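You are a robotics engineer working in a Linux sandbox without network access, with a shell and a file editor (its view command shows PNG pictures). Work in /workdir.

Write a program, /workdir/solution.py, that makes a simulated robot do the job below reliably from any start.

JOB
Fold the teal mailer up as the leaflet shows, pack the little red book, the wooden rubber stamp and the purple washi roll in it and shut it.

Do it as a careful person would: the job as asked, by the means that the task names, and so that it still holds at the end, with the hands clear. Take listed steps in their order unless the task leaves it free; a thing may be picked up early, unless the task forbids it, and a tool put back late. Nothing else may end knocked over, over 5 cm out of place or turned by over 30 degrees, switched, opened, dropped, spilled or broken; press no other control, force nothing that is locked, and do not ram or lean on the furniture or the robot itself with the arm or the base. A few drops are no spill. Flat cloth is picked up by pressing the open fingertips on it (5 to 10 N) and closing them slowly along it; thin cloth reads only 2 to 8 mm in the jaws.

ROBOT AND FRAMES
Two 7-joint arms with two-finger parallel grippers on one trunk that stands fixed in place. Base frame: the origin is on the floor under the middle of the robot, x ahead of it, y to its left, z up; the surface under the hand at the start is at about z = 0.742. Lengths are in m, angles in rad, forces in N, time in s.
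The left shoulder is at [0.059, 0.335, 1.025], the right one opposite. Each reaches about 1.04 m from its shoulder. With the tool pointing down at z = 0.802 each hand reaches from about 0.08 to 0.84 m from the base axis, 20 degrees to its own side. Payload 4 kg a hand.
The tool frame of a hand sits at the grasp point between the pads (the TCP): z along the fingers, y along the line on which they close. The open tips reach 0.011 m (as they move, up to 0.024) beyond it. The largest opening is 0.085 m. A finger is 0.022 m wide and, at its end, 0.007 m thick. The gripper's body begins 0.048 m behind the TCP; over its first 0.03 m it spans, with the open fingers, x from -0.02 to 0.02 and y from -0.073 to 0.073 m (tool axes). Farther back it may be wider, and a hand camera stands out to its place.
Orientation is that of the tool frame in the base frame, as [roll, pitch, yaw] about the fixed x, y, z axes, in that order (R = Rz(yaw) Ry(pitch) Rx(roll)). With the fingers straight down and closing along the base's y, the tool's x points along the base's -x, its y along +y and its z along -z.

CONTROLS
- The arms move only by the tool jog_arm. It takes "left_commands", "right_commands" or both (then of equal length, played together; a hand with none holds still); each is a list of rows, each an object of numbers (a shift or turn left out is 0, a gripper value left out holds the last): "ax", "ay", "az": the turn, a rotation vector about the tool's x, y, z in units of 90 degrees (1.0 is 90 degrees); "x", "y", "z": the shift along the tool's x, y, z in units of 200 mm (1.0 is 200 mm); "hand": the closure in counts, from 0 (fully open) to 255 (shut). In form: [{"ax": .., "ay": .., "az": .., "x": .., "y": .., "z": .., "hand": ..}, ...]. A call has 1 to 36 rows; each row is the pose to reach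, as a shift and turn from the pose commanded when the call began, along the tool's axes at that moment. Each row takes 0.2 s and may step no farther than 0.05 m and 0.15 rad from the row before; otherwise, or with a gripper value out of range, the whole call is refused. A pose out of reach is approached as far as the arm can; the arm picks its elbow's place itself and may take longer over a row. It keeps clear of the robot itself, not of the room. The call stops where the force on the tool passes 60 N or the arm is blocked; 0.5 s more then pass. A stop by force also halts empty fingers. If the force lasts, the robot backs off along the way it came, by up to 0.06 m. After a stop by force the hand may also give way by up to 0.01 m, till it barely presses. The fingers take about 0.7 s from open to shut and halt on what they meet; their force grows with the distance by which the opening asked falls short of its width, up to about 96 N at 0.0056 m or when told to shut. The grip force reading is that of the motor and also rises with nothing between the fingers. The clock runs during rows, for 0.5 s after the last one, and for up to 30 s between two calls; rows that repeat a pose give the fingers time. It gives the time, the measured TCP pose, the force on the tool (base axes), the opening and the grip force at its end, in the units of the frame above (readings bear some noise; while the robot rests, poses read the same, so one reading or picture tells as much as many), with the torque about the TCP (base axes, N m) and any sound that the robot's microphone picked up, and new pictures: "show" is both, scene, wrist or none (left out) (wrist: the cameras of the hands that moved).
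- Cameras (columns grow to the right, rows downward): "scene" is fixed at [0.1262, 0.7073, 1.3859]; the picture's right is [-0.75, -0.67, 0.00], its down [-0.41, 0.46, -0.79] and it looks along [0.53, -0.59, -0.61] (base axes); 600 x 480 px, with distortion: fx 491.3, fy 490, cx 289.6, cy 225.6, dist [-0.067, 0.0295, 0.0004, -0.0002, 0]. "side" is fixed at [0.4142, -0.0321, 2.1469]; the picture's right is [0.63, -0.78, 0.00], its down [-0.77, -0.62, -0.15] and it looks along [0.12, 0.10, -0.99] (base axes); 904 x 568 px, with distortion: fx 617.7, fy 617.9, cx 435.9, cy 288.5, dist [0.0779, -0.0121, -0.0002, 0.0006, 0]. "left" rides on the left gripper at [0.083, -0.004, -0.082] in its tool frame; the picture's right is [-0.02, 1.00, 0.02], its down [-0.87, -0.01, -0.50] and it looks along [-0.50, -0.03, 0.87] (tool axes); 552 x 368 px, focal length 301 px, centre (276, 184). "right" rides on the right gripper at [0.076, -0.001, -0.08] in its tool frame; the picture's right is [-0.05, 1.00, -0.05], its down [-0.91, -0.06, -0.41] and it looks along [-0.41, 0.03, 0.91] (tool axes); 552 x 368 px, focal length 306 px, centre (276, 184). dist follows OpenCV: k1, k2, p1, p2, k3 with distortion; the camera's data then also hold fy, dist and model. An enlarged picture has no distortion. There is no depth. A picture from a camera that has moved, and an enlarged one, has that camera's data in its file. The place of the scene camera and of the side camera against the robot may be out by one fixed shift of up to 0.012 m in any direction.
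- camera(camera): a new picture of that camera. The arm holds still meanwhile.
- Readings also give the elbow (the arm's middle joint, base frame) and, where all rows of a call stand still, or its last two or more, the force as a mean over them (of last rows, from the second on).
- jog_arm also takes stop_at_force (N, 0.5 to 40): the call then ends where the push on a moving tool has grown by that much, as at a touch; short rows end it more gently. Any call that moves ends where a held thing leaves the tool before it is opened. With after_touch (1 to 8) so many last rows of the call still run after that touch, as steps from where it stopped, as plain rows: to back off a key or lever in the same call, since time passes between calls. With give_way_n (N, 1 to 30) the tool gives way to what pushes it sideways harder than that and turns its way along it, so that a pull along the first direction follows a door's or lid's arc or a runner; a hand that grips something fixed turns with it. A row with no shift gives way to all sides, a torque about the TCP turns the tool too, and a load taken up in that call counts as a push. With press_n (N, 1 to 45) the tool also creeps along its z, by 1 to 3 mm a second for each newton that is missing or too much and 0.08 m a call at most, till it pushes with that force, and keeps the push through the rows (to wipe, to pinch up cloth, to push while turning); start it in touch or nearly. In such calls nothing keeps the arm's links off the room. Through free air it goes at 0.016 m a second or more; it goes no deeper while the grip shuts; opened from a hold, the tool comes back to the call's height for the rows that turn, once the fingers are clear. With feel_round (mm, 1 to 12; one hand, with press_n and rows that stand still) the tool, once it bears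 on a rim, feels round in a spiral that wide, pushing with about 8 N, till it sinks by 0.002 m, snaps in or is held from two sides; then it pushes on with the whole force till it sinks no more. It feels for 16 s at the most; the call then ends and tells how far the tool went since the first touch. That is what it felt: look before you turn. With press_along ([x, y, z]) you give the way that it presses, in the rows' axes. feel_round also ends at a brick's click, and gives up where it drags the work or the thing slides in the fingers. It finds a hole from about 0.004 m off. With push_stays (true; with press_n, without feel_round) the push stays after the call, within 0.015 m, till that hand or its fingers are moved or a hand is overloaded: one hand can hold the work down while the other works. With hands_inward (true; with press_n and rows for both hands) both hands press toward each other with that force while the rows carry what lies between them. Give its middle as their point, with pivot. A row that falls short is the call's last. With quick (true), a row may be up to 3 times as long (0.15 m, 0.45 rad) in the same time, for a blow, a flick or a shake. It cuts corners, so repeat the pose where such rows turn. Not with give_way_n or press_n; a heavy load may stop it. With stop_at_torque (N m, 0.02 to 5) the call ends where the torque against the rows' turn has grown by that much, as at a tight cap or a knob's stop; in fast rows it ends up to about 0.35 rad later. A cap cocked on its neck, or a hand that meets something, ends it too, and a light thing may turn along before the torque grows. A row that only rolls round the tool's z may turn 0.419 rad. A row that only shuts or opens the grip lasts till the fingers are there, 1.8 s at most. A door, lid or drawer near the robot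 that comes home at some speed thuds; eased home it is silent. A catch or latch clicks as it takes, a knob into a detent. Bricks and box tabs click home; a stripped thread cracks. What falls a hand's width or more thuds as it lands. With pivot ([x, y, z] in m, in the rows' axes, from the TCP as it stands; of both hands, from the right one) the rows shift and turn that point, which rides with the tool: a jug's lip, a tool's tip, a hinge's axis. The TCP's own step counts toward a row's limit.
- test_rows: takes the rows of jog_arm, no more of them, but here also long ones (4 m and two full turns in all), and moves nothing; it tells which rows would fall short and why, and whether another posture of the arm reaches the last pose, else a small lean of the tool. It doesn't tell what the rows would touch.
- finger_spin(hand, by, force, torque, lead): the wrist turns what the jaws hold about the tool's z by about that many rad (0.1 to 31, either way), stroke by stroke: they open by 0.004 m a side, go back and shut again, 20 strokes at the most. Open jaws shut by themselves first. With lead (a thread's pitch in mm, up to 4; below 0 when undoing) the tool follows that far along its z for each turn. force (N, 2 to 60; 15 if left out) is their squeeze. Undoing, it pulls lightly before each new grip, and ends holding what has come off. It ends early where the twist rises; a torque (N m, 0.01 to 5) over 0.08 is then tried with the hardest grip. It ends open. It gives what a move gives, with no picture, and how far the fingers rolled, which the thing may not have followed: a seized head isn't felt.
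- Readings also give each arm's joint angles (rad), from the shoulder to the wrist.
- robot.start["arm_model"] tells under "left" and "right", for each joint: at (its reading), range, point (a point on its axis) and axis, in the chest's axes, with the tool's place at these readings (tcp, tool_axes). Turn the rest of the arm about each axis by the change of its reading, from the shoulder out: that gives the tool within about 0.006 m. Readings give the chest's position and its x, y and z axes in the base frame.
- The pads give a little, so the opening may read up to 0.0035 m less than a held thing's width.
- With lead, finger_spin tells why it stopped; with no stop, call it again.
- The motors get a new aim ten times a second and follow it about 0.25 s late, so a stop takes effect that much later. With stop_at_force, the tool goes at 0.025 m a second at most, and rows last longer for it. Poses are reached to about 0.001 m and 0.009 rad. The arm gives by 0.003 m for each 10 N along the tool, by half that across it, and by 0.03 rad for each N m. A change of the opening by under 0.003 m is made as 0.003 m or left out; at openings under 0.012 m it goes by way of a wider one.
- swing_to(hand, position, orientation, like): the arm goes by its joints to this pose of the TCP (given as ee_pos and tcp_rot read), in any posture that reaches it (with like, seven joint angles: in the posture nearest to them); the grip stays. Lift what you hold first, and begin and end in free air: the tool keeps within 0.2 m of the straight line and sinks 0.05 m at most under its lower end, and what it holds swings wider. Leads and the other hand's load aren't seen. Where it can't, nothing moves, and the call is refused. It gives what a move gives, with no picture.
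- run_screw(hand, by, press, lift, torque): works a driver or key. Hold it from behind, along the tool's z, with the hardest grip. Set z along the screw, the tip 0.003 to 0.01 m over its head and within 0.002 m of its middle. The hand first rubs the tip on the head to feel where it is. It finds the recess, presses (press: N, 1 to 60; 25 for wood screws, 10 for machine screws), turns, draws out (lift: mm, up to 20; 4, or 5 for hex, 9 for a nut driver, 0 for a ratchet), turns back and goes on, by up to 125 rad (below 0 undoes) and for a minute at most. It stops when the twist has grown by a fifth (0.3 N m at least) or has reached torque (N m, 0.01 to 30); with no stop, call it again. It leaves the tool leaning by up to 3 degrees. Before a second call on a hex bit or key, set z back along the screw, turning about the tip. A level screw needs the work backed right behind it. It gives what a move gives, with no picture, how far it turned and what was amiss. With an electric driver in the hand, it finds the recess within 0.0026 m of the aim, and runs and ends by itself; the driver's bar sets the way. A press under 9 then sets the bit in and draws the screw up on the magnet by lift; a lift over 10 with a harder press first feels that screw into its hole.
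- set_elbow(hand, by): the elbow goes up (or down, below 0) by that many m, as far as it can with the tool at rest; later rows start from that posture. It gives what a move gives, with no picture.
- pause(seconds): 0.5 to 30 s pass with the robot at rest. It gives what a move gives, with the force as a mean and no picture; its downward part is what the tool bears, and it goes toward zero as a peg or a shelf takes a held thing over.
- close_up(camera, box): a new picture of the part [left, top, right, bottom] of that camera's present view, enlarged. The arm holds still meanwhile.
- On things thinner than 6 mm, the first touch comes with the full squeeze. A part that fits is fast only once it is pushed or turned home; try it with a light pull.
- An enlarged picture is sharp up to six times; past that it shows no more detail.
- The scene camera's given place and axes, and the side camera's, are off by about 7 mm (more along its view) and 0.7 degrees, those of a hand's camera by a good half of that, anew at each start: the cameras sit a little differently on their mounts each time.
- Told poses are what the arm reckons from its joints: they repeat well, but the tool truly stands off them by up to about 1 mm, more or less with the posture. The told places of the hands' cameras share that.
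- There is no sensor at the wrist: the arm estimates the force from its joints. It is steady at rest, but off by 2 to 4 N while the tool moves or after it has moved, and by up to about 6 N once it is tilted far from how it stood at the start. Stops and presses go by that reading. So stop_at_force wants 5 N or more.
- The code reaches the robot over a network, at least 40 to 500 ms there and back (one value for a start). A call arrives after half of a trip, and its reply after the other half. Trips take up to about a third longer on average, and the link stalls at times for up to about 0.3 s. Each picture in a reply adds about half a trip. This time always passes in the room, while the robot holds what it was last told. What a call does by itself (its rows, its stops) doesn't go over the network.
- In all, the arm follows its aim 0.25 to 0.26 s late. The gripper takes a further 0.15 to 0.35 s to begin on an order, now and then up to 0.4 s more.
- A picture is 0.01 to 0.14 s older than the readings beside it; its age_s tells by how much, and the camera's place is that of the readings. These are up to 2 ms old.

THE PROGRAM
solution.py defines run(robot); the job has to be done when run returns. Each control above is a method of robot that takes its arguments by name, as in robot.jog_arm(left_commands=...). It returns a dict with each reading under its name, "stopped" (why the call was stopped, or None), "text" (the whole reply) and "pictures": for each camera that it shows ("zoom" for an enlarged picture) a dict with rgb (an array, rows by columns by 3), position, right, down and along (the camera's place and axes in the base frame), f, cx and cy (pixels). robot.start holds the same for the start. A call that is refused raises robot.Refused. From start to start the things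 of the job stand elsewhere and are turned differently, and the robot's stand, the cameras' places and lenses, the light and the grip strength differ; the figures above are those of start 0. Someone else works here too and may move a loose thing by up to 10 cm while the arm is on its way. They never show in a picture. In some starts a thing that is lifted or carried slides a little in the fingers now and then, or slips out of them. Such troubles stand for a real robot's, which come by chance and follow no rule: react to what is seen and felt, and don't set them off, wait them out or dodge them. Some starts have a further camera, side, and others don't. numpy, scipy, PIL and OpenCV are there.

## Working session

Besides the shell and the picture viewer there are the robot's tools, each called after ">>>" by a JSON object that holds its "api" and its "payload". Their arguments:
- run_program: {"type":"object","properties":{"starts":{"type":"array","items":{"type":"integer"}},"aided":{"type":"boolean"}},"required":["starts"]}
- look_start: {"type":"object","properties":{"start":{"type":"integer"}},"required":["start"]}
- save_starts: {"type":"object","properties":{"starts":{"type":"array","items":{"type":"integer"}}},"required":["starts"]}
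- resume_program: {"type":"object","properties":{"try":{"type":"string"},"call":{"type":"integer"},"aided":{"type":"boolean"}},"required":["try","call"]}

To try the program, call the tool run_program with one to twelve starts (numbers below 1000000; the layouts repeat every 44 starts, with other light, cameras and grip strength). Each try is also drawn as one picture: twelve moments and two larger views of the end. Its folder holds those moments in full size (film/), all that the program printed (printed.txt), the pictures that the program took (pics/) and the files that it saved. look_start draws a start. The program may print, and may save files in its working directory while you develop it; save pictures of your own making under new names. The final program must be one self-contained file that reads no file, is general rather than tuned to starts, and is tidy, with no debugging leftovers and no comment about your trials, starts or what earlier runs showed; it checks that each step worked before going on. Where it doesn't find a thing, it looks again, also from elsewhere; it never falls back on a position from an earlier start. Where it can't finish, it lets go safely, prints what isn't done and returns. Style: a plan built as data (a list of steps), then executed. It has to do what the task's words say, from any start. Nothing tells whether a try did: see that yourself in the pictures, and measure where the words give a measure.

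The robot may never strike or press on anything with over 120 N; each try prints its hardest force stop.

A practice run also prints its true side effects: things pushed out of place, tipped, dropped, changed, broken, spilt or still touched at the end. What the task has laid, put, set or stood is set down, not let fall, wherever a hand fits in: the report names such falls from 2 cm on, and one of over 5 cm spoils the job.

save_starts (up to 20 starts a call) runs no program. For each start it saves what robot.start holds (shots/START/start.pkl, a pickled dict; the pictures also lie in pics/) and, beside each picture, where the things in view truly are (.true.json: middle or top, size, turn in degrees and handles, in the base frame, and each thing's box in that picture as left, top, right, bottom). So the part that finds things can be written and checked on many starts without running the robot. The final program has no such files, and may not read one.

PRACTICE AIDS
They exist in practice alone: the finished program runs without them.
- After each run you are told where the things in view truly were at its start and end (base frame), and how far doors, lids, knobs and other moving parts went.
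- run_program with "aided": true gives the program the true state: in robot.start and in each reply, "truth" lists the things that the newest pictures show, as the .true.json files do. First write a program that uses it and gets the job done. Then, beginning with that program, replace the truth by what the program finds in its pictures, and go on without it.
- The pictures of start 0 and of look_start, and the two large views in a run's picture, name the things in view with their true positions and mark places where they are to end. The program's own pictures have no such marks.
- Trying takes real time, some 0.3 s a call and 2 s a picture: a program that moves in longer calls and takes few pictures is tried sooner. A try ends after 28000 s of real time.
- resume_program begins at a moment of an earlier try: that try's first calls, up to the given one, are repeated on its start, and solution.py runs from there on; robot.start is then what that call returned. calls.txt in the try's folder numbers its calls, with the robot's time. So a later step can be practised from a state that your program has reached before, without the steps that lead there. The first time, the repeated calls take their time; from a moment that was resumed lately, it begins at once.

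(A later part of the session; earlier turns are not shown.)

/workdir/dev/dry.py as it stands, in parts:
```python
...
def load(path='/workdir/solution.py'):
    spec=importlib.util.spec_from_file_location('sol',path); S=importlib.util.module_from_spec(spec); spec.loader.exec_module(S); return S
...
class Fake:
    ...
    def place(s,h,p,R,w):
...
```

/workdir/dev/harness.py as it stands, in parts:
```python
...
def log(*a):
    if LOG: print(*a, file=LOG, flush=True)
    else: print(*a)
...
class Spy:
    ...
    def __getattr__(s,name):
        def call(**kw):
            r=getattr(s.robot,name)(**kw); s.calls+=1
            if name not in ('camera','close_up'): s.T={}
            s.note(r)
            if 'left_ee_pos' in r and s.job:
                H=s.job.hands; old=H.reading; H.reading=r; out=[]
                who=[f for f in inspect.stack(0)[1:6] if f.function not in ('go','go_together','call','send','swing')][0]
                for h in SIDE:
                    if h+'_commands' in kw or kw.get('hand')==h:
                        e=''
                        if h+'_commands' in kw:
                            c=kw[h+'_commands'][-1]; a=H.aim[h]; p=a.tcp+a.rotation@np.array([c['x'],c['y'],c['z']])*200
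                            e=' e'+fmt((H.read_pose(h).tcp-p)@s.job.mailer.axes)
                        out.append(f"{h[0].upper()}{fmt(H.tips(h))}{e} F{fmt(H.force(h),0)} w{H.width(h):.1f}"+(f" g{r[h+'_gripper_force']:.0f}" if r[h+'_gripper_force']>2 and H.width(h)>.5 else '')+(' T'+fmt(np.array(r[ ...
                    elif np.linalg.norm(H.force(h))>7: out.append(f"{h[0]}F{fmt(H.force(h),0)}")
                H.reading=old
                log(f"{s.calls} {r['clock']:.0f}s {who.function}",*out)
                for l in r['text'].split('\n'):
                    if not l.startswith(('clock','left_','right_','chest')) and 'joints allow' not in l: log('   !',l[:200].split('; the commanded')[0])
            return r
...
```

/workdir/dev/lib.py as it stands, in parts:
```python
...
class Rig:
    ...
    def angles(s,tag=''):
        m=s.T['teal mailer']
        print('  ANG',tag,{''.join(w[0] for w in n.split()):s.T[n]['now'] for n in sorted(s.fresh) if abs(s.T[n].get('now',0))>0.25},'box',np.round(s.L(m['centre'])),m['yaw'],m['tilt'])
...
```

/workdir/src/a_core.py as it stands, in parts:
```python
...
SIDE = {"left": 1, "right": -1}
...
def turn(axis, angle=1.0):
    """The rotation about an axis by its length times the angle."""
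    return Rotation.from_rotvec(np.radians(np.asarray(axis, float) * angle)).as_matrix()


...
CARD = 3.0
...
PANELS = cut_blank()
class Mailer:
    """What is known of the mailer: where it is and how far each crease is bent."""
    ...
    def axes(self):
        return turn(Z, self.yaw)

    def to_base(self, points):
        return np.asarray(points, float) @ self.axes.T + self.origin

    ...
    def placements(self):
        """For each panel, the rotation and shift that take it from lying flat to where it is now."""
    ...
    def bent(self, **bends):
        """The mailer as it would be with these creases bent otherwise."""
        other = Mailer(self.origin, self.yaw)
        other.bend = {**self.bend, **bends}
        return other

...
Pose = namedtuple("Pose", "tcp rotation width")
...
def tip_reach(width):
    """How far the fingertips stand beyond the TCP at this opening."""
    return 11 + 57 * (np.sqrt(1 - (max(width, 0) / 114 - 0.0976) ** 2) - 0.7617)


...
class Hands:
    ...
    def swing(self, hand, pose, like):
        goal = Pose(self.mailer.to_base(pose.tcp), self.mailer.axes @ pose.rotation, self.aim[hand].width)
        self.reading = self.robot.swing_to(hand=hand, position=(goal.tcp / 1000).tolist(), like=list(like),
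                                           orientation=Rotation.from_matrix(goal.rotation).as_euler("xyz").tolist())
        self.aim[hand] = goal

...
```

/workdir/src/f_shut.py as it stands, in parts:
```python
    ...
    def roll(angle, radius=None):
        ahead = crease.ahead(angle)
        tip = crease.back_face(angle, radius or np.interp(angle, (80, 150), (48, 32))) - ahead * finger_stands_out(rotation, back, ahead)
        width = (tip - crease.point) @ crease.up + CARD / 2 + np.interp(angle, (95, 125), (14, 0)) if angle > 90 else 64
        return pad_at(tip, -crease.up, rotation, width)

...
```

```bash
cd /workdir && cat > src/b_see.py <<'E'

# ---------------------------------------------------------------- seeing the mailer

CAMERAS = ("left", "right", "scene", "side")


def unit(vectors):
    return vectors / np.maximum(np.linalg.norm(vectors, axis=-1, keepdims=True), 1e-9)


def ramp(values, low, high):
    return np.clip((values - low) / (high - low), 0, 1)


def teal(colours):
    red, green, blue = np.moveaxis(colours, -1, 0)
    return ramp((np.minimum(green, blue) - red) / (np.maximum(green, blue) + 12), 0.12, 0.26)


class View:
    """A picture and the place that it was taken from."""

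    def __init__(self, camera, picture):
        self.camera, self.focal, self.centre = camera, picture["f"], np.array([picture["cx"], picture["cy"]]) - 0.5
        self.told_place = self.place = np.array(picture["position"]) * 1000
        self.told_axes = self.axes = np.array([picture[axis] for axis in ("right", "down", "along")])
        rgb = np.ascontiguousarray(picture["rgb"], np.float32)
        if picture.get("dist") is not None:
            lens, plain = (np.array([[self.focal, 0, self.centre[0]], [0, f, self.centre[1]], [0, 0, 1]]) for f in (picture["fy"], self.focal))
            rgb = cv2.undistort(rgb, lens, np.array(picture["dist"], float), None, plain)
        self.rgb = cv2.GaussianBlur(rgb, (0, 0), 0.7)
        self.size = np.array(rgb.shape[1::-1])

    def correct(self, error):
        """Allow for the shift and turn by which the camera sits off its told place."""
        self.place = self.told_place + error[:3] @ self.told_axes
        self.axes = turn(error[3:]).T @ self.told_axes

    def pixels(self, points):
        seen = (points - self.place) @ self.axes.T
        return np.where(seen[..., 2:] > 10, self.focal * seen[..., :2] / np.maximum(seen[..., 2:], 10) + self.centre, -99)

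    def shows(self, points):
        pixels = self.pixels(points)
        return np.all((pixels > 2) & (pixels < self.size - 3), axis=-1)

    def colours(self, points):
        """The colours at a two-way array of points."""
        pixels = np.clip(self.pixels(points), -9, 9999).astype(np.float32)
        return cv2.remap(self.rgb, pixels, None, cv2.INTER_LINEAR, borderMode=cv2.BORDER_REPLICATE)


def level_grid(middle, reach, step):
    """Points of a level square; x grows with the column and y with the row."""
    across = np.arange(-reach, reach + step / 2, step)
    return np.asarray(middle, float) + across[None, :, None] * X + across[:, None, None] * Y


def find_blank(view, height):
    """Match the flat blank's outline against the teal on the table. Gives the match, 0 to 1, and the mailer."""
    step, grid = 5.0, level_grid((520, 200, height), 800, 5.0)
    evidence = ((teal(view.colours(grid)) - 0.3) * view.shows(grid)).astype(np.float32)
    best = 0, None
    for yaw in range(-180, 180, 3):
        shape = np.zeros((141, 141), np.float32)
        for panel in PANELS.values():
            cv2.fillPoly(shape, [np.int32((panel.outline @ turn(Z, yaw)[:2, :2].T / step + 70) * 16)], 1, shift=4)
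        pattern = 2 * shape - cv2.dilate(shape, np.ones((13, 13)))
        _, match, _, (column, row) = cv2.minMaxLoc(cv2.filter2D(evidence, -1, pattern / np.abs(pattern).sum() * 2, borderType=cv2.BORDER_CONSTANT))
        if match > best[0]:
            best = match, Mailer(grid[row, column], yaw)
    return best


def trace_blank():
    """Points all round each panel, the way out at each, whether it is on a cut edge, and a map of the flat blank."""
    chart = np.full((1400, 1400), -1, np.int16)
    rims = []
    for index, panel in enumerate(PANELS.values()):
        cv2.fillPoly(chart, [np.int32(np.round(2 * panel.outline + 700))], index)
        sense = np.sign(cv2.contourArea(panel.outline.astype(np.float32), True))
        for a, b in zip(panel.outline, np.roll(panel.outline, -1, axis=0)):
            count = int(np.linalg.norm(b - a) / 4.5)
            rims += [(index, *(a + (b - a) * (k + 0.5) / count), CARD / 2, *np.cross([*unit(b - a), 0], sense * Z)) for k in range(count)]
    panel, point, out = np.hsplit(np.array(rims), [1, 4])
    column, row = np.int32(2 * (point + 1.5 * out) + 700).T[:2]
    plain = np.abs(point[:, 1]) < 250
    return panel[plain, 0].astype(int), point[plain], out[plain], chart[row, column][plain] < 0, chart


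RIM_PANEL, RIM_POINT, RIM_OUT, RIM_CUT, CHART = trace_blank()
CREASES = list(PANELS)


def hangs_on(name, crease):
    return name is not None and (name == crease or hangs_on(PANELS[name].parent, crease))


CARRIES = np.array([[hangs_on(name, crease) for name in PANELS] for crease in PANELS])


class Solid:
    """The mailer's panels, placed in the robot's frame."""

    def __init__(self, mailer):
        placed = mailer.placements().values()
        self.origin = mailer.origin
        self.rotations = np.array([mailer.axes @ rotation for rotation, _ in placed])
        self.shifts = mailer.to_base([shift for _, shift in placed])

    def first_hit(self, eye, points):
        """How far each line of sight runs till it meets card."""
        rays = np.einsum("nj,pjk->pnk", unit(points - eye), self.rotations)
        starts = np.einsum("pj,pjk->pk", eye - self.shifts, self.rotations)[:, None]
        reach = (CARD / 2 - starts[..., 2]) / np.where(np.abs(rays[..., 2]) < 1e-6, 1e-6, rays[..., 2])
        cells = np.clip(2 * (starts + reach[..., None] * rays) + 700.5, 0, 1399).astype(int)
        hit = (CHART[cells[..., 1], cells[..., 0]] == np.arange(len(PANELS))[:, None]) & (reach > 0)
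        return np.where(hit, reach, np.inf).min(axis=0)

    def edges(self, view, chosen, robot_shape):
        """Those rim points at which the teal should end in a view: their panels, places and the ways across the edge."""
        panel = RIM_PANEL[chosen]
        rotations = self.rotations[panel]
        points, out = (np.einsum("njk,nk->nj", rotations, flat[chosen]) for flat in (RIM_POINT, RIM_OUT))
        points += self.shifts[panel]
        face = rotations[:, :, 2] * np.sign(np.sum(rotations[:, :, 2] * (view.place - points), axis=1, keepdims=True))
        points += CARD / 2 * face
        distance, ray = np.linalg.norm(points - view.place, axis=1), unit(points - view.place)
        facing, cut_facing = -np.sum(face * ray, axis=1), -np.sum(out * ray, axis=1)
        across = unit(out * facing[:, None] - face * cut_facing[:, None])
        inside, near, beyond = self.first_hit(view.place, np.vstack([points + by * across for by in (-1.5, 2, 5)])).reshape(3, -1)
        cut_shows = RIM_CUT[chosen] & (CARD * cut_facing > np.maximum(1.5, 2 * distance / view.focal)) & (near > distance) & (beyond > distance - 15)
        centres = robot_shape[:, :3] - view.place
        abreast = np.clip(ray @ centres.T, 0, distance[:, None])
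        gap = np.sum(centres ** 2, axis=1) - robot_shape[:, 3] ** 2
        hidden = np.any((gap > 0) & (gap - 2 * abreast * (ray @ centres.T) + abreast ** 2 < 0), axis=1)
        good = (view.shows(points + 4 * across) & view.shows(points - 4 * across) & ~hidden & (facing > 0.15) & (distance > 40)
                & (inside > distance - 12) & (cut_shows | np.isinf(near) & np.isinf(beyond)))
        return panel[good], points[good], across[good]

    def leverage(self, view, panel, points, across):
        """How far edge points move across their edges for a change of each entry in the tracker's state."""
        def moment(about):
            return np.radians(np.cross(points - about, across))

        bends = [moment(rotation @ part.hinge + shift) @ rotation @ np.cross(part.out, Z) * carried[panel]
                 for part, rotation, shift, carried in zip(PANELS.values(), self.rotations, self.shifts, CARRIES)]
        camera = -np.hstack([across @ view.axes.T, moment(view.place) @ view.axes.T])
        return np.column_stack([across, moment(self.origin)[:, 2], *bends, *[camera * (name == view.camera) for name in CAMERAS]])


def edge_offsets(view, points, across, reach):
    """How far out from each point the teal ends in the picture; not a number where it does not end within reach."""
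    if not len(points):
        return np.zeros(0)
    along = np.arange(-np.ceil(np.max(reach)) - 3, np.ceil(np.max(reach)) + 3.1, 0.5)
    colours = view.colours(points[:, None] + along[:, None] * across[:, None])
    card, along = teal(colours), along[5:-5]
    drop = np.minimum(card[:, :-10], card[:, 2:-8]) - np.minimum(card[:, 8:-2], card[:, 10:])
    slope = np.linalg.norm(colours[:, 6:-4] - colours[:, 4:-6], axis=2)
    crossing = (card[:, 4:-6] > 0.5) & (card[:, 5:-5] <= 0.5) & (drop > 0.6)
    nearest = along[np.where(crossing, np.abs(along), np.inf).argmin(axis=1)]
    blur = np.maximum(0.7, 1.5 * np.linalg.norm(points - view.place, axis=1, keepdims=True) / view.focal)
    weight = slope ** 3 * np.exp(-0.5 * ((along - nearest[:, None]) / blur) ** 2) + 1e-9
    offsets = weight @ along / weight.sum(axis=1)
    return np.where(crossing.any(axis=1) & (np.abs(offsets) < reach), offsets, np.nan)


class Tracker:
    """A Kalman filter on the mailer's edges for its place and turn, its creases, and how each camera really sits."""

    def __init__(self, mailer):
        self.mailer = mailer
        self.errors = np.zeros((len(CAMERAS), 6))
        on_hand, fixed = [2.5, 2.5, 3.5, 0.3, 0.3, 0.3], [8, 8, 12, 0.6, 0.6, 0.6]
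        self.covariance = np.diag(np.square([10, 10, 8, 2] + [0.0] * len(PANELS) + 2 * on_hand + 2 * fixed))

    def state(self):
        return np.r_[self.mailer.origin, self.mailer.yaw, list(self.mailer.bend.values()), self.errors.ravel()]

    def adopt(self, state, views):
        self.mailer.origin, self.mailer.yaw = state[:3].copy(), state[3]
        self.mailer.bend.update(zip(PANELS, state[4:]))
        self.errors = state[4 + len(PANELS):].reshape(-1, 6)
        for view in views:
            view.correct(self.errors[CAMERAS.index(view.camera)])

    def doubt(self, slid=0.0, **bends):
        """The mailer may have slid, and creases may have bent, by about so much."""
        self.covariance += np.diag(np.square([slid, slid, 0, slid / 3] + [bends.get(name, 0) for name in PANELS] + [0] * self.errors.size))

    def uncertainty(self, name):
        index = 4 + CREASES.index(name)
        return np.sqrt(self.covariance[index, index])

    def felt_table(self, height):
        gain = self.covariance[2] / (self.covariance[2, 2] + 0.1)
        self.adopt(self.state() + gain * (height - self.mailer.origin[2]), [])
        self.covariance -= np.outer(gain, self.covariance[2])

    def search(self, views, robot_shape, name, angles):
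        """Try a crease at each of these angles and keep the one whose edges show best. Tells whether any did."""
        loose = [self.uncertainty(other) > 6 and other != name for other in PANELS]
        chosen = (CARRIES[CREASES.index(name)] & ~CARRIES[loose].any(axis=0))[RIM_PANEL]
        scores = []
        for angle in angles:
            solid = Solid(self.mailer.bent(**{name: angle}))
            offsets = np.concatenate([edge_offsets(view, *solid.edges(view, chosen, robot_shape)[1:], 4) for view in views])
            scores.append(np.sum(np.nan_to_num(1 - (offsets / 3.5) ** 2, nan=-0.3)) - abs(angle - self.mailer.bend[name]) / 10)
        self.best = max(scores)
        if max(scores) > 5:
            self.mailer.bend[name] = angles[int(np.argmax(scores))]
            index = 4 + CREASES.index(name)
            self.covariance[index] = self.covariance[:, index] = 0
            self.doubt(**{name: 2})
        return max(scores) > 5

    def fit(self, views, robot_shape, tolerances=(6, 4, 3, 2, 1.5, 1, 1)):
        """Draw the estimate to the edges in the views. Tells what share of the edges then lies where it should."""
        prior, covariance, share = self.state(), self.covariance, 0
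        chosen = ~CARRIES[[self.uncertainty(name) > 6 for name in PANELS]].any(axis=0)[RIM_PANEL]
        for tolerance in tolerances:
            solid, information, pull, found = Solid(self.mailer), 0 * covariance, 0 * prior, []
            for view in views:
                panel, points, across = solid.edges(view, chosen, robot_shape)
                offsets = edge_offsets(view, points, across, 2.5 * tolerance)
                seen = np.isfinite(offsets)
                leverage = solid.leverage(view, panel[seen], points[seen], across[seen])
                weight = 1 / (1 + (offsets[seen] / tolerance) ** 2) ** 2 / (2 + seen.sum() / 40)
                information += leverage.T * weight @ leverage
                pull += leverage.T * weight @ (offsets[seen] + leverage @ (self.state() - prior))
                found.append(seen)
            covariance = np.linalg.solve(np.eye(len(prior)) + self.covariance @ information, self.covariance)
            self.adopt(prior + covariance @ pull, views)
            self.found = found
            share = sum(map(np.sum, found)) / (sum(map(len, found)) + 1)
        self.covariance = (covariance + covariance.T) / 2
        return share


def arm_shape(hand, pose, elbow):
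    """Balls that cover an arm and its hand, as rows of centre and radius."""
    half, end = pose.width / 2, tip_reach(pose.width)
    finger = [(half + 5, end - 7, 15), (half + 6, end - 20, 15), (half + 7, end - 33, 16), (half + 17, end - 46, 24),
              (half / 2 + 44, -52, 24), (58, -75, 26), (half / 2 + 10, -52, 26)]
    balls = [(0, s * y, z, radius) for y, z, radius in finger for s in (1, -1)]
    balls += [(0, 0, z, 54) for z in range(-100, -340, -40)] + [(83, 0, -100, 32), (52, 0, -110, 22)]
    balls = [(*(pose.tcp + pose.rotation @ ball[:3]), ball[3]) for ball in np.array(balls)]
    for joint in ((59, 335 * SIDE[hand], 1025), pose.tcp - 310 * pose.rotation[:, 2]):
        balls += [(*centre, 68) for centre in np.linspace(joint, elbow, 9)]
    return np.array(balls)
E
cat > dev/data.py <<'E'
"""labelled looks of earlier runs"""
import sys,glob,os,re,json,pickle,types,numpy as np,cv2
np.set_printoptions(precision=1,suppress=True,linewidth=200)
S=types.ModuleType('S'); exec(compile('\n'.join(open(f).read() for f in sorted(glob.glob('/workdir/src/*.py'))),'src','exec'),S.__dict__)
def picture(f):
    p=json.load(open(f[:-4]+'.json')); p['rgb']=cv2.imread(f)[...,::-1]; c=os.path.basename(f)[:-4].split('_')[1]
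    return S.View('scene' if c=='zoom' else c,p)
def elbow(hand,pose):
    s=S.SIDE[hand]; sh=np.array([59,335*s,1025.]); w=pose.tcp-pose.rotation[:,2]*310; d=np.linalg.norm(w-sh); n=(w-sh)/d; L1,L2=421,314
    a=(L1**2-L2**2+d*d)/(2*d); h=np.sqrt(max(L1**2-a*a,0)); u=np.array([0,0.4*s,1]); u=u-n*(u@n); u/=np.linalg.norm(u); return sh+a*n+h*u
def looks(run,start):
    d=f'/workdir/runs/{run:03d}_start{start}'; calls=[l for l in open(d+'/calls.txt') if re.match(r'\s*\d+',l)]
    ispic=[('camera' in l or 'close_up' in l) for l in calls]; allp=sorted(glob.glob(d+'/pics/*.png')); pics=[f for f in allp if not os.path.basename(f).startswith('000')]
    step={}; cur=0; fn=''
    for l in open(d+'/log.txt'):
        if l.startswith('== '): cur=int(l.split()[1])
        elif 'LOOK' in l: step[int(l.split()[0])]=(cur,fn)
        elif re.match(r'\d+ \d+s',l): fn=l.split()[2]
    for f in sorted(glob.glob(d+'/look_*.pkl')):
        c=int(f[-7:-4]); L=pickle.load(open(f,'rb')); n=sum(ispic[:c]); k=0
        while c and ispic[c-1-k]: k+=1
        L['files']=pics[n-k:n][:3] if c else [f for f in allp if os.path.basename(f).startswith('000') and 'side' not in f]
        L['call']=c; L['step']=step.get(c); L['poses']={h:S.Pose(*p) for h,p in L['poses'].items()}
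        L['shape']=np.vstack([S.arm_shape(h,p,elbow(h,p)) for h,p in L['poses'].items()]); yield L
def short(n): return ''.join(w[0] for w in n.split()) if ' ' in n else n
def draw(views,mailer,shape,w=780):
    out=[]
    for v in views:
        k=w/v.size[0]; im=cv2.resize(v.rgb.astype(np.uint8)[...,::-1],None,fx=k,fy=k); pa,P,A=S.Solid(mailer).edges(v,np.ones(len(S.RIM_PANEL),bool),shape); o=S.edge_offsets(v,P,A,2.5)
        for p,x in zip(v.pixels(P),o): cv2.circle(im,tuple(np.int32((p+.5)*k*8)),12,(0,255,0) if abs(x)<1 else (0,255,255) if x==x else (0,0,255),-1,cv2.LINE_AA,3)
        out.append(cv2.copyMakeBorder(im,0,int(w*.8)+1-im.shape[0],0,0,0))
    return out
E
cat > dev/t1.py <<'E'
# tracker on old runs; priors = truth + noise
import sys,time; sys.path.insert(0,'dev'); from data import *
run,start=int(sys.argv[1]),int(sys.argv[2]); show=[int(a) for a in sys.argv[3:]]; rng=np.random.default_rng(0); ims=[]
for L in looks(run,start):
    t0=time.time(); V=[picture(f) for f in L['files']]; note=''
    if L['call']==0:
        sc=[v for v in V if v.camera=='scene']; q,m=S.find_blank(sc[0],742); K=S.Tracker(m); note=f'match {q:.2f} {m.origin-L["origin"]}'
        K.fit(sc,L['shape']); sh=K.fit([v for v in V if v.camera!='scene'],L['shape'],(12,9,6,4,3,2,1.5,1)); note+=f' {m.origin-L["origin"]}'; K.felt_table(L['origin'][2])
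    else:
        m.origin[:2]=L['origin'][:2]+rng.normal(0,2,2); m.yaw=L['yaw']+rng.normal(0,.6)
        loose={n:(3 if abs(L['bend'][n])>2 else .2) for n in S.PANELS if n!='floor'}
        for n in loose: m.bend[n]=L['bend'][n]+rng.normal(0,loose[n]*.6)
        names=list(L['names'])
        for n in names: m.bend[n]+=rng.normal(0,6); loose[n]=10
        K.covariance[4:21]=0; K.covariance[:,4:21]=0; K.doubt(3,**loose); K.adopt(K.state(),V)
        if names:
            keep=K.covariance.copy(); K.fit(V,L['shape'],(4,3,2)); K.covariance=keep
            for n in names: K.search(V,L['shape'],n,m.bend[n]+np.arange(-30,31,2.5)); note+=f' {short(n)}:{K.best:.0f}'
        sh=K.fit(V,L['shape'],(4,3,2,1.5,1,1))
    e=(m.origin-L['origin'])@m.axes; sg=np.sqrt(np.diag(K.covariance))
    print(L['call'],L['step'][0],L['step'][1][:9],f"e({e[0]:.1f} {e[1]:.1f} {m.yaw-L['yaw']:.1f})",*([f's({sg[0]:.1f} {sg[1]:.1f})'] if sg[:2].max()>.6 else []),'|'.join(f'{f.sum()}/{len(f)}' for f in K.found),note,*[f"{short(n)}{m.bend[n]-L['bend'][n]:+.0f}" for n in S.PANELS if n in L['names'] or abs(m.bend[n]-L['bend'][n])>4])
    if L['call'] in show: ims.append(np.hstack(draw(V,m,L['shape'],560)))
    if show and L['call']>=max(show): break
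print(K.errors,time.time()-t0)
if ims: cv2.imwrite('/tmp/a.png',np.vstack(ims))
E
time python3 dev/t1.py 31 10
```

```text
0 0  e(0.3 -4.3 -0.5) s(2.2 2.2) 314/316|116/117 match 1.09 [21.   7.5 -1.8] [-2.3 -3.8  3.9]
6 1 square_up e(1.5 1.1 0.2) s(0.5 0.6) 153/186|52/52|72/82 
11 2 hold_down e(-0.2 0.9 -0.1) s(0.5 0.8) 82/121|43/44|31/36  front:70 front+0
20 2 lift_by_e e(-0.7 -0.1 0.1) s(0.6 0.8) 83/120|35/35|38/38  front:74 front+1
30 2 crease_do e(-1.2 -0.1 0.0) s(0.5 0.8) 225/278|65/72|30/41  front:79 front+8 lfe+4
34 2 raise_fro e(-0.1 -0.3 -0.1) s(0.5 0.8) 173/236|27/27|106/108  front:99 front+3
43 3 press e(-0.9 0.4 -0.3) 247/273|42/43|76/76  back:75 back-0
50 3 lift_by_e e(-0.6 0.3 -0.1) 247/264|49/56|75/75  back:74 back+1
55 3 raise_bac e(-0.4 0.8 0.2) s(0.5 0.7) 298/306|26/28|75/75  back:85 back-2
59 3 raise_bac e(-0.3 0.3 0.1) 274/280|88/92|75/75  back:118 back-0
67 4 press e(-0.3 -0.2 0.2) s(0.4 0.6) 387/399|0/0|28/30  back:143 back+0
84 4 crease_do e(0.0 -0.7 0.2) s(0.4 0.7) 294/341|49/49|31/34  back:47 back-4
89 4 let_go e(0.3 0.5 -0.3) 427/472|105/109|45/47  back:155 back-0
95 5 hold_fron e(0.1 0.1 0.0) s(0.4 0.6) 324/373|108/110|20/21  lbe+5
100 6 slide_mai e(-0.7 0.2 0.1) s(0.4 0.6) 352/411|135/139|20/20 
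104 7 go_freely e(0.1 0.2 0.1) 346/382|166/169|20/21  lfe-5
108 7 fold_ears e(0.3 0.6 -0.1) 341/381|154/161|20/21  lfe-6
113 7 fold_ear e(-0.1 0.7 0.1) s(0.4 0.6) 311/343|92/98|32/33  lbe:16 lbe+3 rbe+8
117 7 fold_ear e(-0.1 0.6 -0.1) s(0.3 0.6) 350/392|102/103|19/20  lbe:25 lbe-1 rbe+8
122 7 fold_ear e(-0.5 0.5 0.3) s(0.4 0.7) 334/370|19/19|19/20  lfe:7 lfe-5
126 7 fold_ear e(-0.2 0.9 0.2) 340/381|86/89|19/20  lfe:22 lfe+17
133 8 hold_fron e(-0.2 0.8 0.3) 280/324|33/34|30/30 
137 9 go_freely e(-1.0 0.7 0.3) 362/373|33/37|94/94 
142 9 fold_ear e(0.2 0.7 0.3) s(0.4 0.7) 313/324|36/37|64/72  rbe:13 rbe+0
146 9 fold_ear e(-0.9 0.4 0.3) s(0.3 0.6) 374/387|19/19|82/82  rbe:47 rbe+3
151 9 fold_ear e(-0.8 0.8 0.4) s(0.4 0.7) 305/314|18/18|11/11  rfe:10 rfe+10
155 9 fold_ear e(-1.1 0.6 0.1) 341/356|18/18|78/79  rfe:28 rfe-1
159 10 go_freely e(-0.5 0.3 0.3) 376/382|18/18|129/131  back:139 back+0
164 10 square_ba e(-1.0 0.6 0.3) 360/377|19/19|129/132  back:127 back-0
169 11 go_freely e(-1.2 -0.3 0.2) 358/377|18/18|108/110  ro:120 ro+0
175 11 raise_sid e(-0.3 0.1 0.4) 290/308|18/18|108/114  ro:109 ro+1
180 12 roll_side e(-1.1 -0.2 0.0) s(0.5 0.8) 191/214|18/19|13/13  ri:3 ri-1
188 12 press e(-1.6 0.8 -0.2) s(0.4 0.8) 171/188|18/18|13/13  ri:6 ri+5
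193 12 roll_side e(-0.0 0.1 0.1) 319/345|18/18|96/97  ri:27 ri+5
200 13 hold_fron e(-0.5 0.4 0.1) 234/259|17/19|65/68 
206 14 go_freely e(-0.5 0.4 0.2) 310/342|58/58|74/79  lo:78 lo-0 rfe-6
212 14 raise_sid e(-1.1 -0.3 0.1) 255/288|76/85|61/63  lo:73 lo+1
217 15 roll_side e(-0.2 0.1 -0.2) 201/237|23/23|65/72  li:2 li-5 rbe-5
223 15 press e(-0.9 -0.4 -0.0) 225/248|13/13|68/70  li:1 li-0 rfe-4
228 15 roll_side e(-0.1 0.0 -0.3) 283/320|61/67|78/79  li:10 li+2 rfe-5
233 16 slide_mai e(-0.2 0.7 -0.0) 274/309|8/8|71/71  lfe+4
239 18 go_freely e(0.4 0.6 0.3) s(0.6 0.6) 374/394|6/6|0/0 
245 18 pick e(0.6 1.1 0.3) 376/387|6/7|0/0 
251 18 pack e(-0.9 -0.2 0.2) s(0.3 0.9) 148/156|5/7|54/54 
259 18 pack e(-0.2 0.4 -0.1) s(0.3 0.7) 197/213|166/178|251/256  li+4
263 19 go_freely e(-0.2 1.0 -0.2) 370/384|158/163|0/0 
269 19 pick e(-0.2 0.6 -0.1) 367/381|154/159|0/0 
275 19 pack e(-0.7 -0.1 0.1) 199/209|110/114|96/97 
279 19 pack e(-0.5 0.8 -0.0) 228/239|145/157|219/230  rfe-4
283 20 go_freely e(0.4 1.2 -0.4) 323/346|155/163|0/0  ri-5
289 20 pick e(0.1 0.4 -0.4) 326/337|160/164|0/0  ri+5
295 20 pack e(-0.7 -0.3 -0.0) s(0.5 0.6) 171/190|96/104|0/6 
299 20 pack e(0.5 1.2 -0.1) s(0.3 0.7) 161/170|143/157|199/202 
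303 21 go_freely e(0.1 0.7 -0.0) s(0.3 0.9) 161/170|0/0|199/202  lid:0 lid-7
307 21 hold_flap e(-0.0 1.0 0.1) s(0.3 0.9) 162/171|0/0|198/201  lid:0 lid+2
312 22 go_freely e(-0.4 0.6 0.2) 382/401|0/0|259/269  rw:42 rw+1
317 22 fold_wing e(0.9 -0.1 0.3) s(0.6 0.6) 360/402|13/18|109/114  rw:35 rw-1
321 22 fold_wing e(-0.2 -0.6 0.2) 421/473|22/23|242/245  rw:88 rbe-4 rw+1
325 23 go_freely e(0.8 0.8 -0.1) s(0.6 0.6) 399/413|26/31|32/32  lid:160 lid-2
331 23 leave_fla e(-0.4 1.0 0.2) s(0.6 0.6) 405/431|25/37|26/26  lid:125 lid-3
336 24 go_freely e(-0.7 0.6 0.2) 403/435|279/293|26/26  lw:43 lw+0 rbe-4
341 24 fold_wing e(-0.8 1.1 -0.2) s(0.7 0.6) 399/442|94/97|34/37  lw:42 lw+1 rbe-5 ro-5
345 24 fold_wing e(-0.1 0.4 0.1) 387/412|176/179|40/41  lw:97 lw-2
349 25 go_freely e(-0.1 0.0 0.5) 406/448|99/101|40/40  lid:126 lid+2 rbe-6
354 25 fold_flap e(0.5 -0.0 0.3) s(0.4 0.8) 326/361|110/120|21/34  lid:73 lid-4 lbe+5
358 25 stop_back e(-0.2 0.7 0.2) s(0.4 0.6) 331/344|269/287|22/35  flap:61 flap+8
365 26 leave_fla e(-0.5 -1.2 0.3) 393/437|47/48|126/172  lid:171 lid+0
369 26 go_freely e(0.9 0.4 -0.0) 407/449|49/50|120/124  lid:178 lid-1 rbe-4
374 26 tuck_flap e(0.4 0.9 -0.3) 259/281|35/44|148/150  lid:38 flap:10 lid+5 flap-1
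378 26 tuck_flap e(-0.1 1.2 0.2) 303/331|47/49|169/170  flap:10 flap+3 rbe-5
384 27 stop_back e(0.6 0.7 0.0) 259/272|28/28|205/266  lid:39 lid-6 rt-4
388 27 press_lid e(0.5 -0.2 0.0) 317/349|36/36|295/313  lid:64 lid+2 rbe-6
392 27 press_lid e(0.1 0.0 0.2) 300/312|16/16|267/285  lid:38 lid-1
396 27 press_lid e(0.3 0.1 0.1) 357/376|157/170|293/306  lid:94 lid-0 lbe-4
[[ 7.1  1.2  3.3 -0.1 -0.1 -0.8]
 [-2.   6.2 14.9  0.2  0.4 -0.3]
 [-2.4 10.   5.2  0.1 -0.2  0.1]
 [ 0.   0.   0.   0.   0.   0. ]] 0.3871119022369385/workdir/dev/t1.py:20: RuntimeWarning: invalid value encountered in sqrt
  e=(m.origin-L['origin'])@m.axes; sg=np.sqrt(np.diag(K.covariance))

real	0m21.975s
user	0m21.666s
sys	0m0.180s
```

```bash
cd /workdir && sed -i 's/on_hand, fixed = .*/on_hand, fixed = [4, 4, 9, 0.45, 0.45, 0.45], [10, 10, 18, 0.8, 0.8, 0.8]/' src/b_see.py && python3 - <<'E'
import sys; sys.path.insert(0,'dev'); from ed import *
sub('dev/t1.py',"    print(L['call'],L['step'][0]","    E.append([*e[:2],m.yaw-L['yaw']])\n    if L['call']==0 or L['call'] in show or np.abs(e[:2]).max()>2.2 or any(abs(m.bend[n]-L['bend'][n])>7 for n in L['names'] if 'inner' not in n and L['bend'][n]<140): print(L['call'],L['step'][0]","ims=[]","ims=[]; E=[]","print(K.errors,time.time()-t0)","print(K.errors[:3].ravel(),'mean',np.mean(E[1:],0),'sd',np.std(E[1:],0))","np.sqrt(np.diag(K.covariance))","np.sqrt(np.abs(np.diag(K.covariance)))")
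E
export OMP_NUM_THREADS=1; (python3 dev/t1.py 31 0; python3 dev/t1.py 31 2 ; python3 dev/t1.py 31 10) > /tmp/o1 & (python3 dev/t1.py 31 5; python3 dev/t1.py 30 17; python3 dev/t1.py 29 16) > /tmp/o2; wait; cat /tmp/o1 /tmp/o2 | cut -c1-150
```

```text
0 0  e(-0.2 1.4 -0.4) s(3.2 3.1) 270/270|139/143 match 1.06 [-4.2 -7.   0.2] [-0.3  1.4 -0.1]
125 7 fold_ear e(0.1 0.9 0.1) s(0.4 0.8) 0/0|102/113|22/22  lbe:12 lbe+10
134 7 fold_ear e(0.9 1.0 -0.1) s(0.5 0.7) 15/15|107/113|22/22  lfe:22 lfe-12
353 24 fold_wing e(-0.2 2.6 0.1) s(0.7 1.1) 0/0|266/274|34/37  lw:52 lw-2 ro-5
366 25 stop_back e(0.1 1.6 0.0) s(0.6 1.0) 0/0|278/302|27/34  flap:22 flap+41 lw+4 rt+4
[-2.2 -0.3  2.6 -0.5 -0.  -0.4 -3.2  0.7 -2.9 -0.  -0.  -0.3  3.9  9.6  0.2  0.5 -0.8  0.1] mean [-0.1  0.3 -0. ] sd [0.5 0.7 0.2]
0 0  e(-1.4 4.4 0.0) s(3.4 3.7) 278/278|7/7 match 0.80 [-3.8 18.4  1.2] [-4.2  2.1  0.9]
143 9 fold_ear e(-0.8 1.7 0.1) s(0.5 1.3) 24/24|29/29|85/93  rbe:7 rbe-9
156 10 go_freely e(-0.6 0.5 0.1) s(0.4 1.0) 45/47|24/28|184/230  back:26 back+26
311 22 go_freely e(0.2 0.4 0.1) s(0.6 0.8) 150/202|8/11|244/270  rw:4 rw+8
316 22 fold_wing e(-1.3 2.7 -0.3) s(1.2 1.5) 0/0|29/31|92/99  rw:29 lo-4 ro+5 rt+4 rw+2
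330 23 leave_fla e(-5.5 -0.5 -0.4) s(1.7 2.3) 0/0|44/52|18/26  lid:31 lid-8 rw-5
373 26 tuck_flap e(-0.0 0.1 0.4) s(0.6 0.8) 0/0|49/59|172/174  lid:53 flap:-0 lid+4 flap-8
[ 2.3  1.8  2.2 -0.5 -0.3 -0.2 -3.4 -0.4  2.9  0.1 -0.2  0.4  1.8  2.3 10.9 -0.4  0.   0.1] mean [-0.3  0.6  0. ] sd [0.8 0.7 0.3]
0 0  e(2.0 -3.0 -0.5) s(3.4 3.1) 315/316|113/114 match 1.09 [21.   7.5 -1.8] [-0.1 -3.6  1.1]
126 7 fold_ear e(-0.1 1.0 0.2) 343/380|86/89|19/20  lfe:22 lfe+17
358 25 stop_back e(-0.2 0.7 0.2) s(0.5 0.6) 331/344|269/288|22/35  flap:61 flap+8
[ 7.2  1.1  3.4 -0.2 -0.1 -0.8 -2.   6.3 15.   0.2  0.4 -0.3 -2.6 10.1  5.3  0.1 -0.2  0.1] mean [-0.2  0.4  0.1] sd [0.5 0.5 0.2]
0 0  e(-2.4 1.0 0.4) s(3.2 3.1) 286/286|181/181 match 0.87 [-14.   11.4  -3.2] [-2.9  0.4  1. ]
112 7 fold_ear e(0.4 0.3 -0.3) 192/203|108/112|30/30  lbe:12 lbe+9
154 10 go_freely e(-0.8 0.2 0.5) s(0.4 1.1) 3/3|23/26|190/230  back:35 back+21
159 10 square_ba e(-0.8 -0.9 0.5) s(0.3 1.1) 11/11|24/31|216/257  back:36 back+25
324 22 fold_wing e(-0.1 -2.3 -0.2) s(0.8 1.1) 27/51|33/41|225/227  rw:59 rw-1
328 23 go_freely e(0.6 -2.6 0.8) s(1.0 2.0) 14/16|34/36|37/37  lid:51 lid-1
334 23 leave_fla e(2.3 -1.9 0.8) s(1.9 2.0) 2/2|66/71|31/31  lid:52 lid-3
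343 24 fold_wing e(-0.1 -3.9 -0.0) s(1.1 1.6) 4/4|102/105|30/30  lw:6 lw-2 rbe-5 ro-5
356 25 fold_flap e(-0.6 -2.8 0.0) s(0.6 2.0) 0/79|140/148|15/17  lid:20 lid+4 li+4
[-0.6  0.6 -0.9 -0.1 -0.  -0.   0.  -4.6  7.6 -0.2  0.1  0.1 -0.6  7.  13.3  0.3  0.7 -0.1] mean [-0.4 -0.3  0.1] sd [0.7 0.9 0.3]
0 0  e(0.0 -0.7 0.3) s(3.4 3.2) 211/211|152/153 match 1.03 [13.1 -1.7  6.8] [-0.  -0.7 -0.3]
141 9 fold_ear e(-1.0 -0.5 0.5) s(0.4 0.8) 47/49|22/25|104/106  rbe:11 rbe-24
174 12 roll_side e(-0.9 2.9 0.1) s(0.4 0.9) 276/285|18/24|31/44  ri:12 ro-4 ri+7
316 23 leave_fla e(2.2 -0.2 -1.6) s(0.5 0.8) 164/175|28/44|18/22  lid:56 lid+3
340 26 leave_fla e(-1.0 -2.2 0.1) s(0.7 1.6) 0/10|45/45|99/144  lid:36 lid+1 li-5
349 26 tuck_flap e(-0.8 -0.1 0.1) s(0.4 0.7) 170/214|44/44|171/173  lid:60 flap:12 front-5 lid+4 flap-16
353 26 tuck_flap e(-0.1 -1.6 -0.0) s(0.5 0.7) 172/197|44/44|177/183  flap:23 flap-15 lfe+4 li+4
[ 3.   3.5  1.5 -0.3 -0.1  0.1 -3.3 -1.5 -5.1  0.1  0.   0.1 -2.7  8.  10.3  0.4 -0.6  0.3] mean [-0.4 -0.  -0.1] sd [0.7 0.7 0.4]
0 0  e(2.0 -0.1 -0.1) s(3.1 3.0) 298/299|89/90 match 1.09 [18.6 -4.2 -1.2] [ 2.1 -0.3 -0.4]
170 11 raise_sid e(1.6 -0.3 0.8) s(0.5 1.5) 81/161|19/23|24/33  ro:8 lo-4 ro+28
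212 14 raise_sid e(-0.7 -0.4 0.1) s(0.5 0.7) 0/0|43/56|62/64  lo:14 lid+4 lo+14
365 27 shut_lid e(-1.2 -0.4 -0.1) 272/345|104/113|145/180  lid:92 lid+20 lbe-6
[-3.5  0.4  3.4 -0.2 -0.1  0.2  4.8 -1.5 -1.5  0.2 -0.1 -0.1  8.9 12.  13.   0.2  0.1  0. ] mean [-0.2 -0.2  0. ] sd [0.5 0.4 0.2]
```

```bash
cd /workdir && export OMP_NUM_THREADS=1; sed -i "s#cv2.imwrite('/tmp/a.png'#cv2.imwrite(f'/tmp/t{start}.png'#; s/L\['shape'\],560)/L['shape'],500)/" dev/t1.py; (python3 dev/t1.py 31 2 156; python3 dev/t1.py 31 10 126) >/dev/null & python3 dev/t1.py 30 17 353 > /dev/null; wait; python3 -c "
import cv2,numpy as np
cv2.imwrite('/tmp/a.png',np.vstack([cv2.imread(f'/tmp/t{i}.png')[:360] for i in (2,10,17)]))"
```

```text
(no output)
```

View /tmp/a.png

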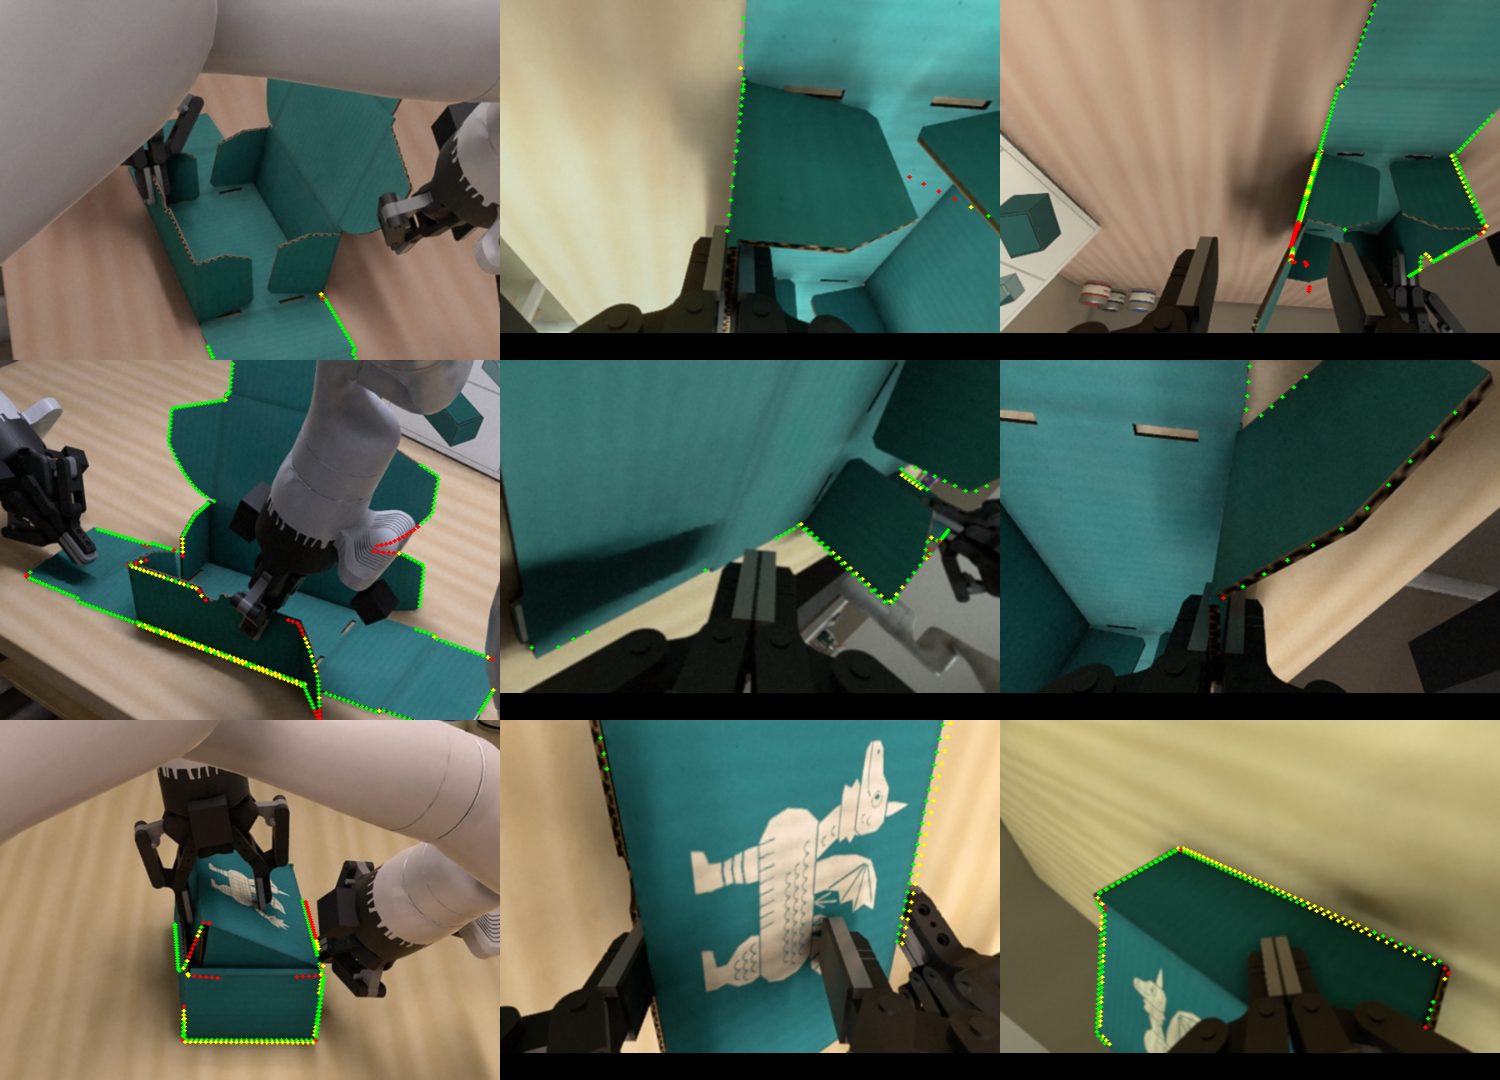

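```bash
cd /workdir && cat >> dev/data.py <<'E'
NAMES={'book':'little red book','stamp':'wooden rubber stamp','roll':'purple washi roll'}
def shot(i):
    s=pickle.load(open(f'/workdir/shots/{i}/start.pkl','rb'))
    T={t['name']:t for f in glob.glob(f'/workdir/shots/{i}/pics/*.true.json') for t in (lambda j:j if isinstance(j,list) else j['things'])(json.load(open(f)))}
    return s,T
E
cat > dev/t2.py <<'E'
import sys; sys.path.insert(0,'dev'); from data import *
np.set_printoptions(precision=2)
rows={k:[] for k in ('red','label','tan','ink','purple','core','tray','table')}; tiles=[]; sz={k:[] for k in NAMES}
for i in range(20):
    s,T=shot(i); col=[]
    for k,n in NAMES.items():
        t=T[n]; sz[k].append(np.array(t['size'])*1000); c=np.array([*t['centre'][:2],t['foot_top_z'][1]])*1000; g=S.level_grid((0,0,0),50,100/77)@S.turn(S.Z,t['yaw']).T+c
        v=S.View('right',s['pictures']['right'])
        if not v.shows(g[15:-15,15:-15]).all(): v=S.View('scene',s['pictures']['scene'])
        im=v.colours(g); col.append(im); L=np.log(im+8); F=np.dstack([L[...,0]-L[...,1],L[...,2]-L[...,1],L[...,1]]); f=F.reshape(-1,3); mid=F[27:51,27:51].reshape(-1,3)
        top=lambda f,key,n:np.median(f[np.argsort(-key)[:n]],0)
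        if k=='book': rows['red'].append(top(f,f[:,0],600)); rows['label'].append(top(mid,mid[:,2],150))
        if k=='stamp': rows['tan'].append(top(mid,mid[:,2]+mid[:,0],200)); rows['ink'].append(top(mid,-mid[:,2],120)-[0,0,rows['tan'][-1][2]]); rows['tray'].append(np.median(f,0))
        if k=='roll': rows['purple'].append(top(f,f[:,1],600)); rows['core'].append(top(mid,mid[:,2],40))
    L=np.log(s['pictures']['right']['rgb'].reshape(-1,3)+8.); rows['table'].append(np.median(np.c_[L[:,0]-L[:,1],L[:,2]-L[:,1],L[:,1]],0)); tiles.append(np.vstack(col))
for k,r in rows.items(): print(k,np.min(r,0),np.median(r,0),np.max(r,0),' rel tray',np.min(np.array(r)-rows['tray'],0),np.max(np.array(r)-rows['tray'],0))
for k,r in sz.items(): print(k,np.min(r,0),np.max(r,0))
cv2.imwrite('/tmp/a.png',np.hstack(tiles)[...,::-1])
E
python3 dev/t2.py
```

```text
red [ 0.54 -0.4   4.14] [ 0.68 -0.18  4.42] [0.79 0.04 4.68]  rel tray [ 0.54 -0.24 -0.5 ] [ 0.84  0.06 -0.13]
label [-0.02 -0.3   5.13] [ 0.05 -0.15  5.33] [ 0.17 -0.02  5.56]  rel tray [-0.   -0.13  0.47] [0.22 0.08 0.74]
tan [ 0.17 -0.46  4.67] [ 0.25 -0.32  4.89] [ 0.36 -0.18  5.05]  rel tray [ 0.17 -0.41 -0.03] [ 0.3  -0.19  0.16]
ink [-0.   -0.26 -0.8 ] [ 0.11 -0.07 -0.62] [ 0.2   0.07 -0.21]  rel tray [ 0.05 -0.13 -5.64] [ 0.17  0.01 -5.17]
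purple [0.14 0.3  4.07] [0.22 0.35 4.57] [0.37 0.49 4.9 ]  rel tray [ 0.17  0.32 -0.52] [ 0.35  0.58 -0.02]
core [ 0.01 -0.05  4.76] [0.08 0.03 4.99] [0.2  0.15 5.4 ]  rel tray [ 0.03  0.01 -0.08] [0.2  0.28 0.43]
tray [-0.07 -0.18  4.59] [ 0.01 -0.05  4.78] [0.11 0.07 4.98]  rel tray [0. 0. 0.] [0. 0. 0.]
table [-0.01 -0.34  4.67] [ 0.14 -0.18  4.9 ] [ 0.25 -0.07  5.18]  rel tray [ 0.06 -0.24 -0.01] [ 0.3  -0.02  0.28]
book [71. 52. 15.] [82. 60. 17.]
stamp [48. 42. 17.] [48. 42. 17.]
roll [45. 45. 15.] [52. 52. 17.][ WARN:0@0.677] global loadsave.cpp:1063 imwrite_ Unsupported depth image for selected encoder is fallbacked to CV_8U.
```

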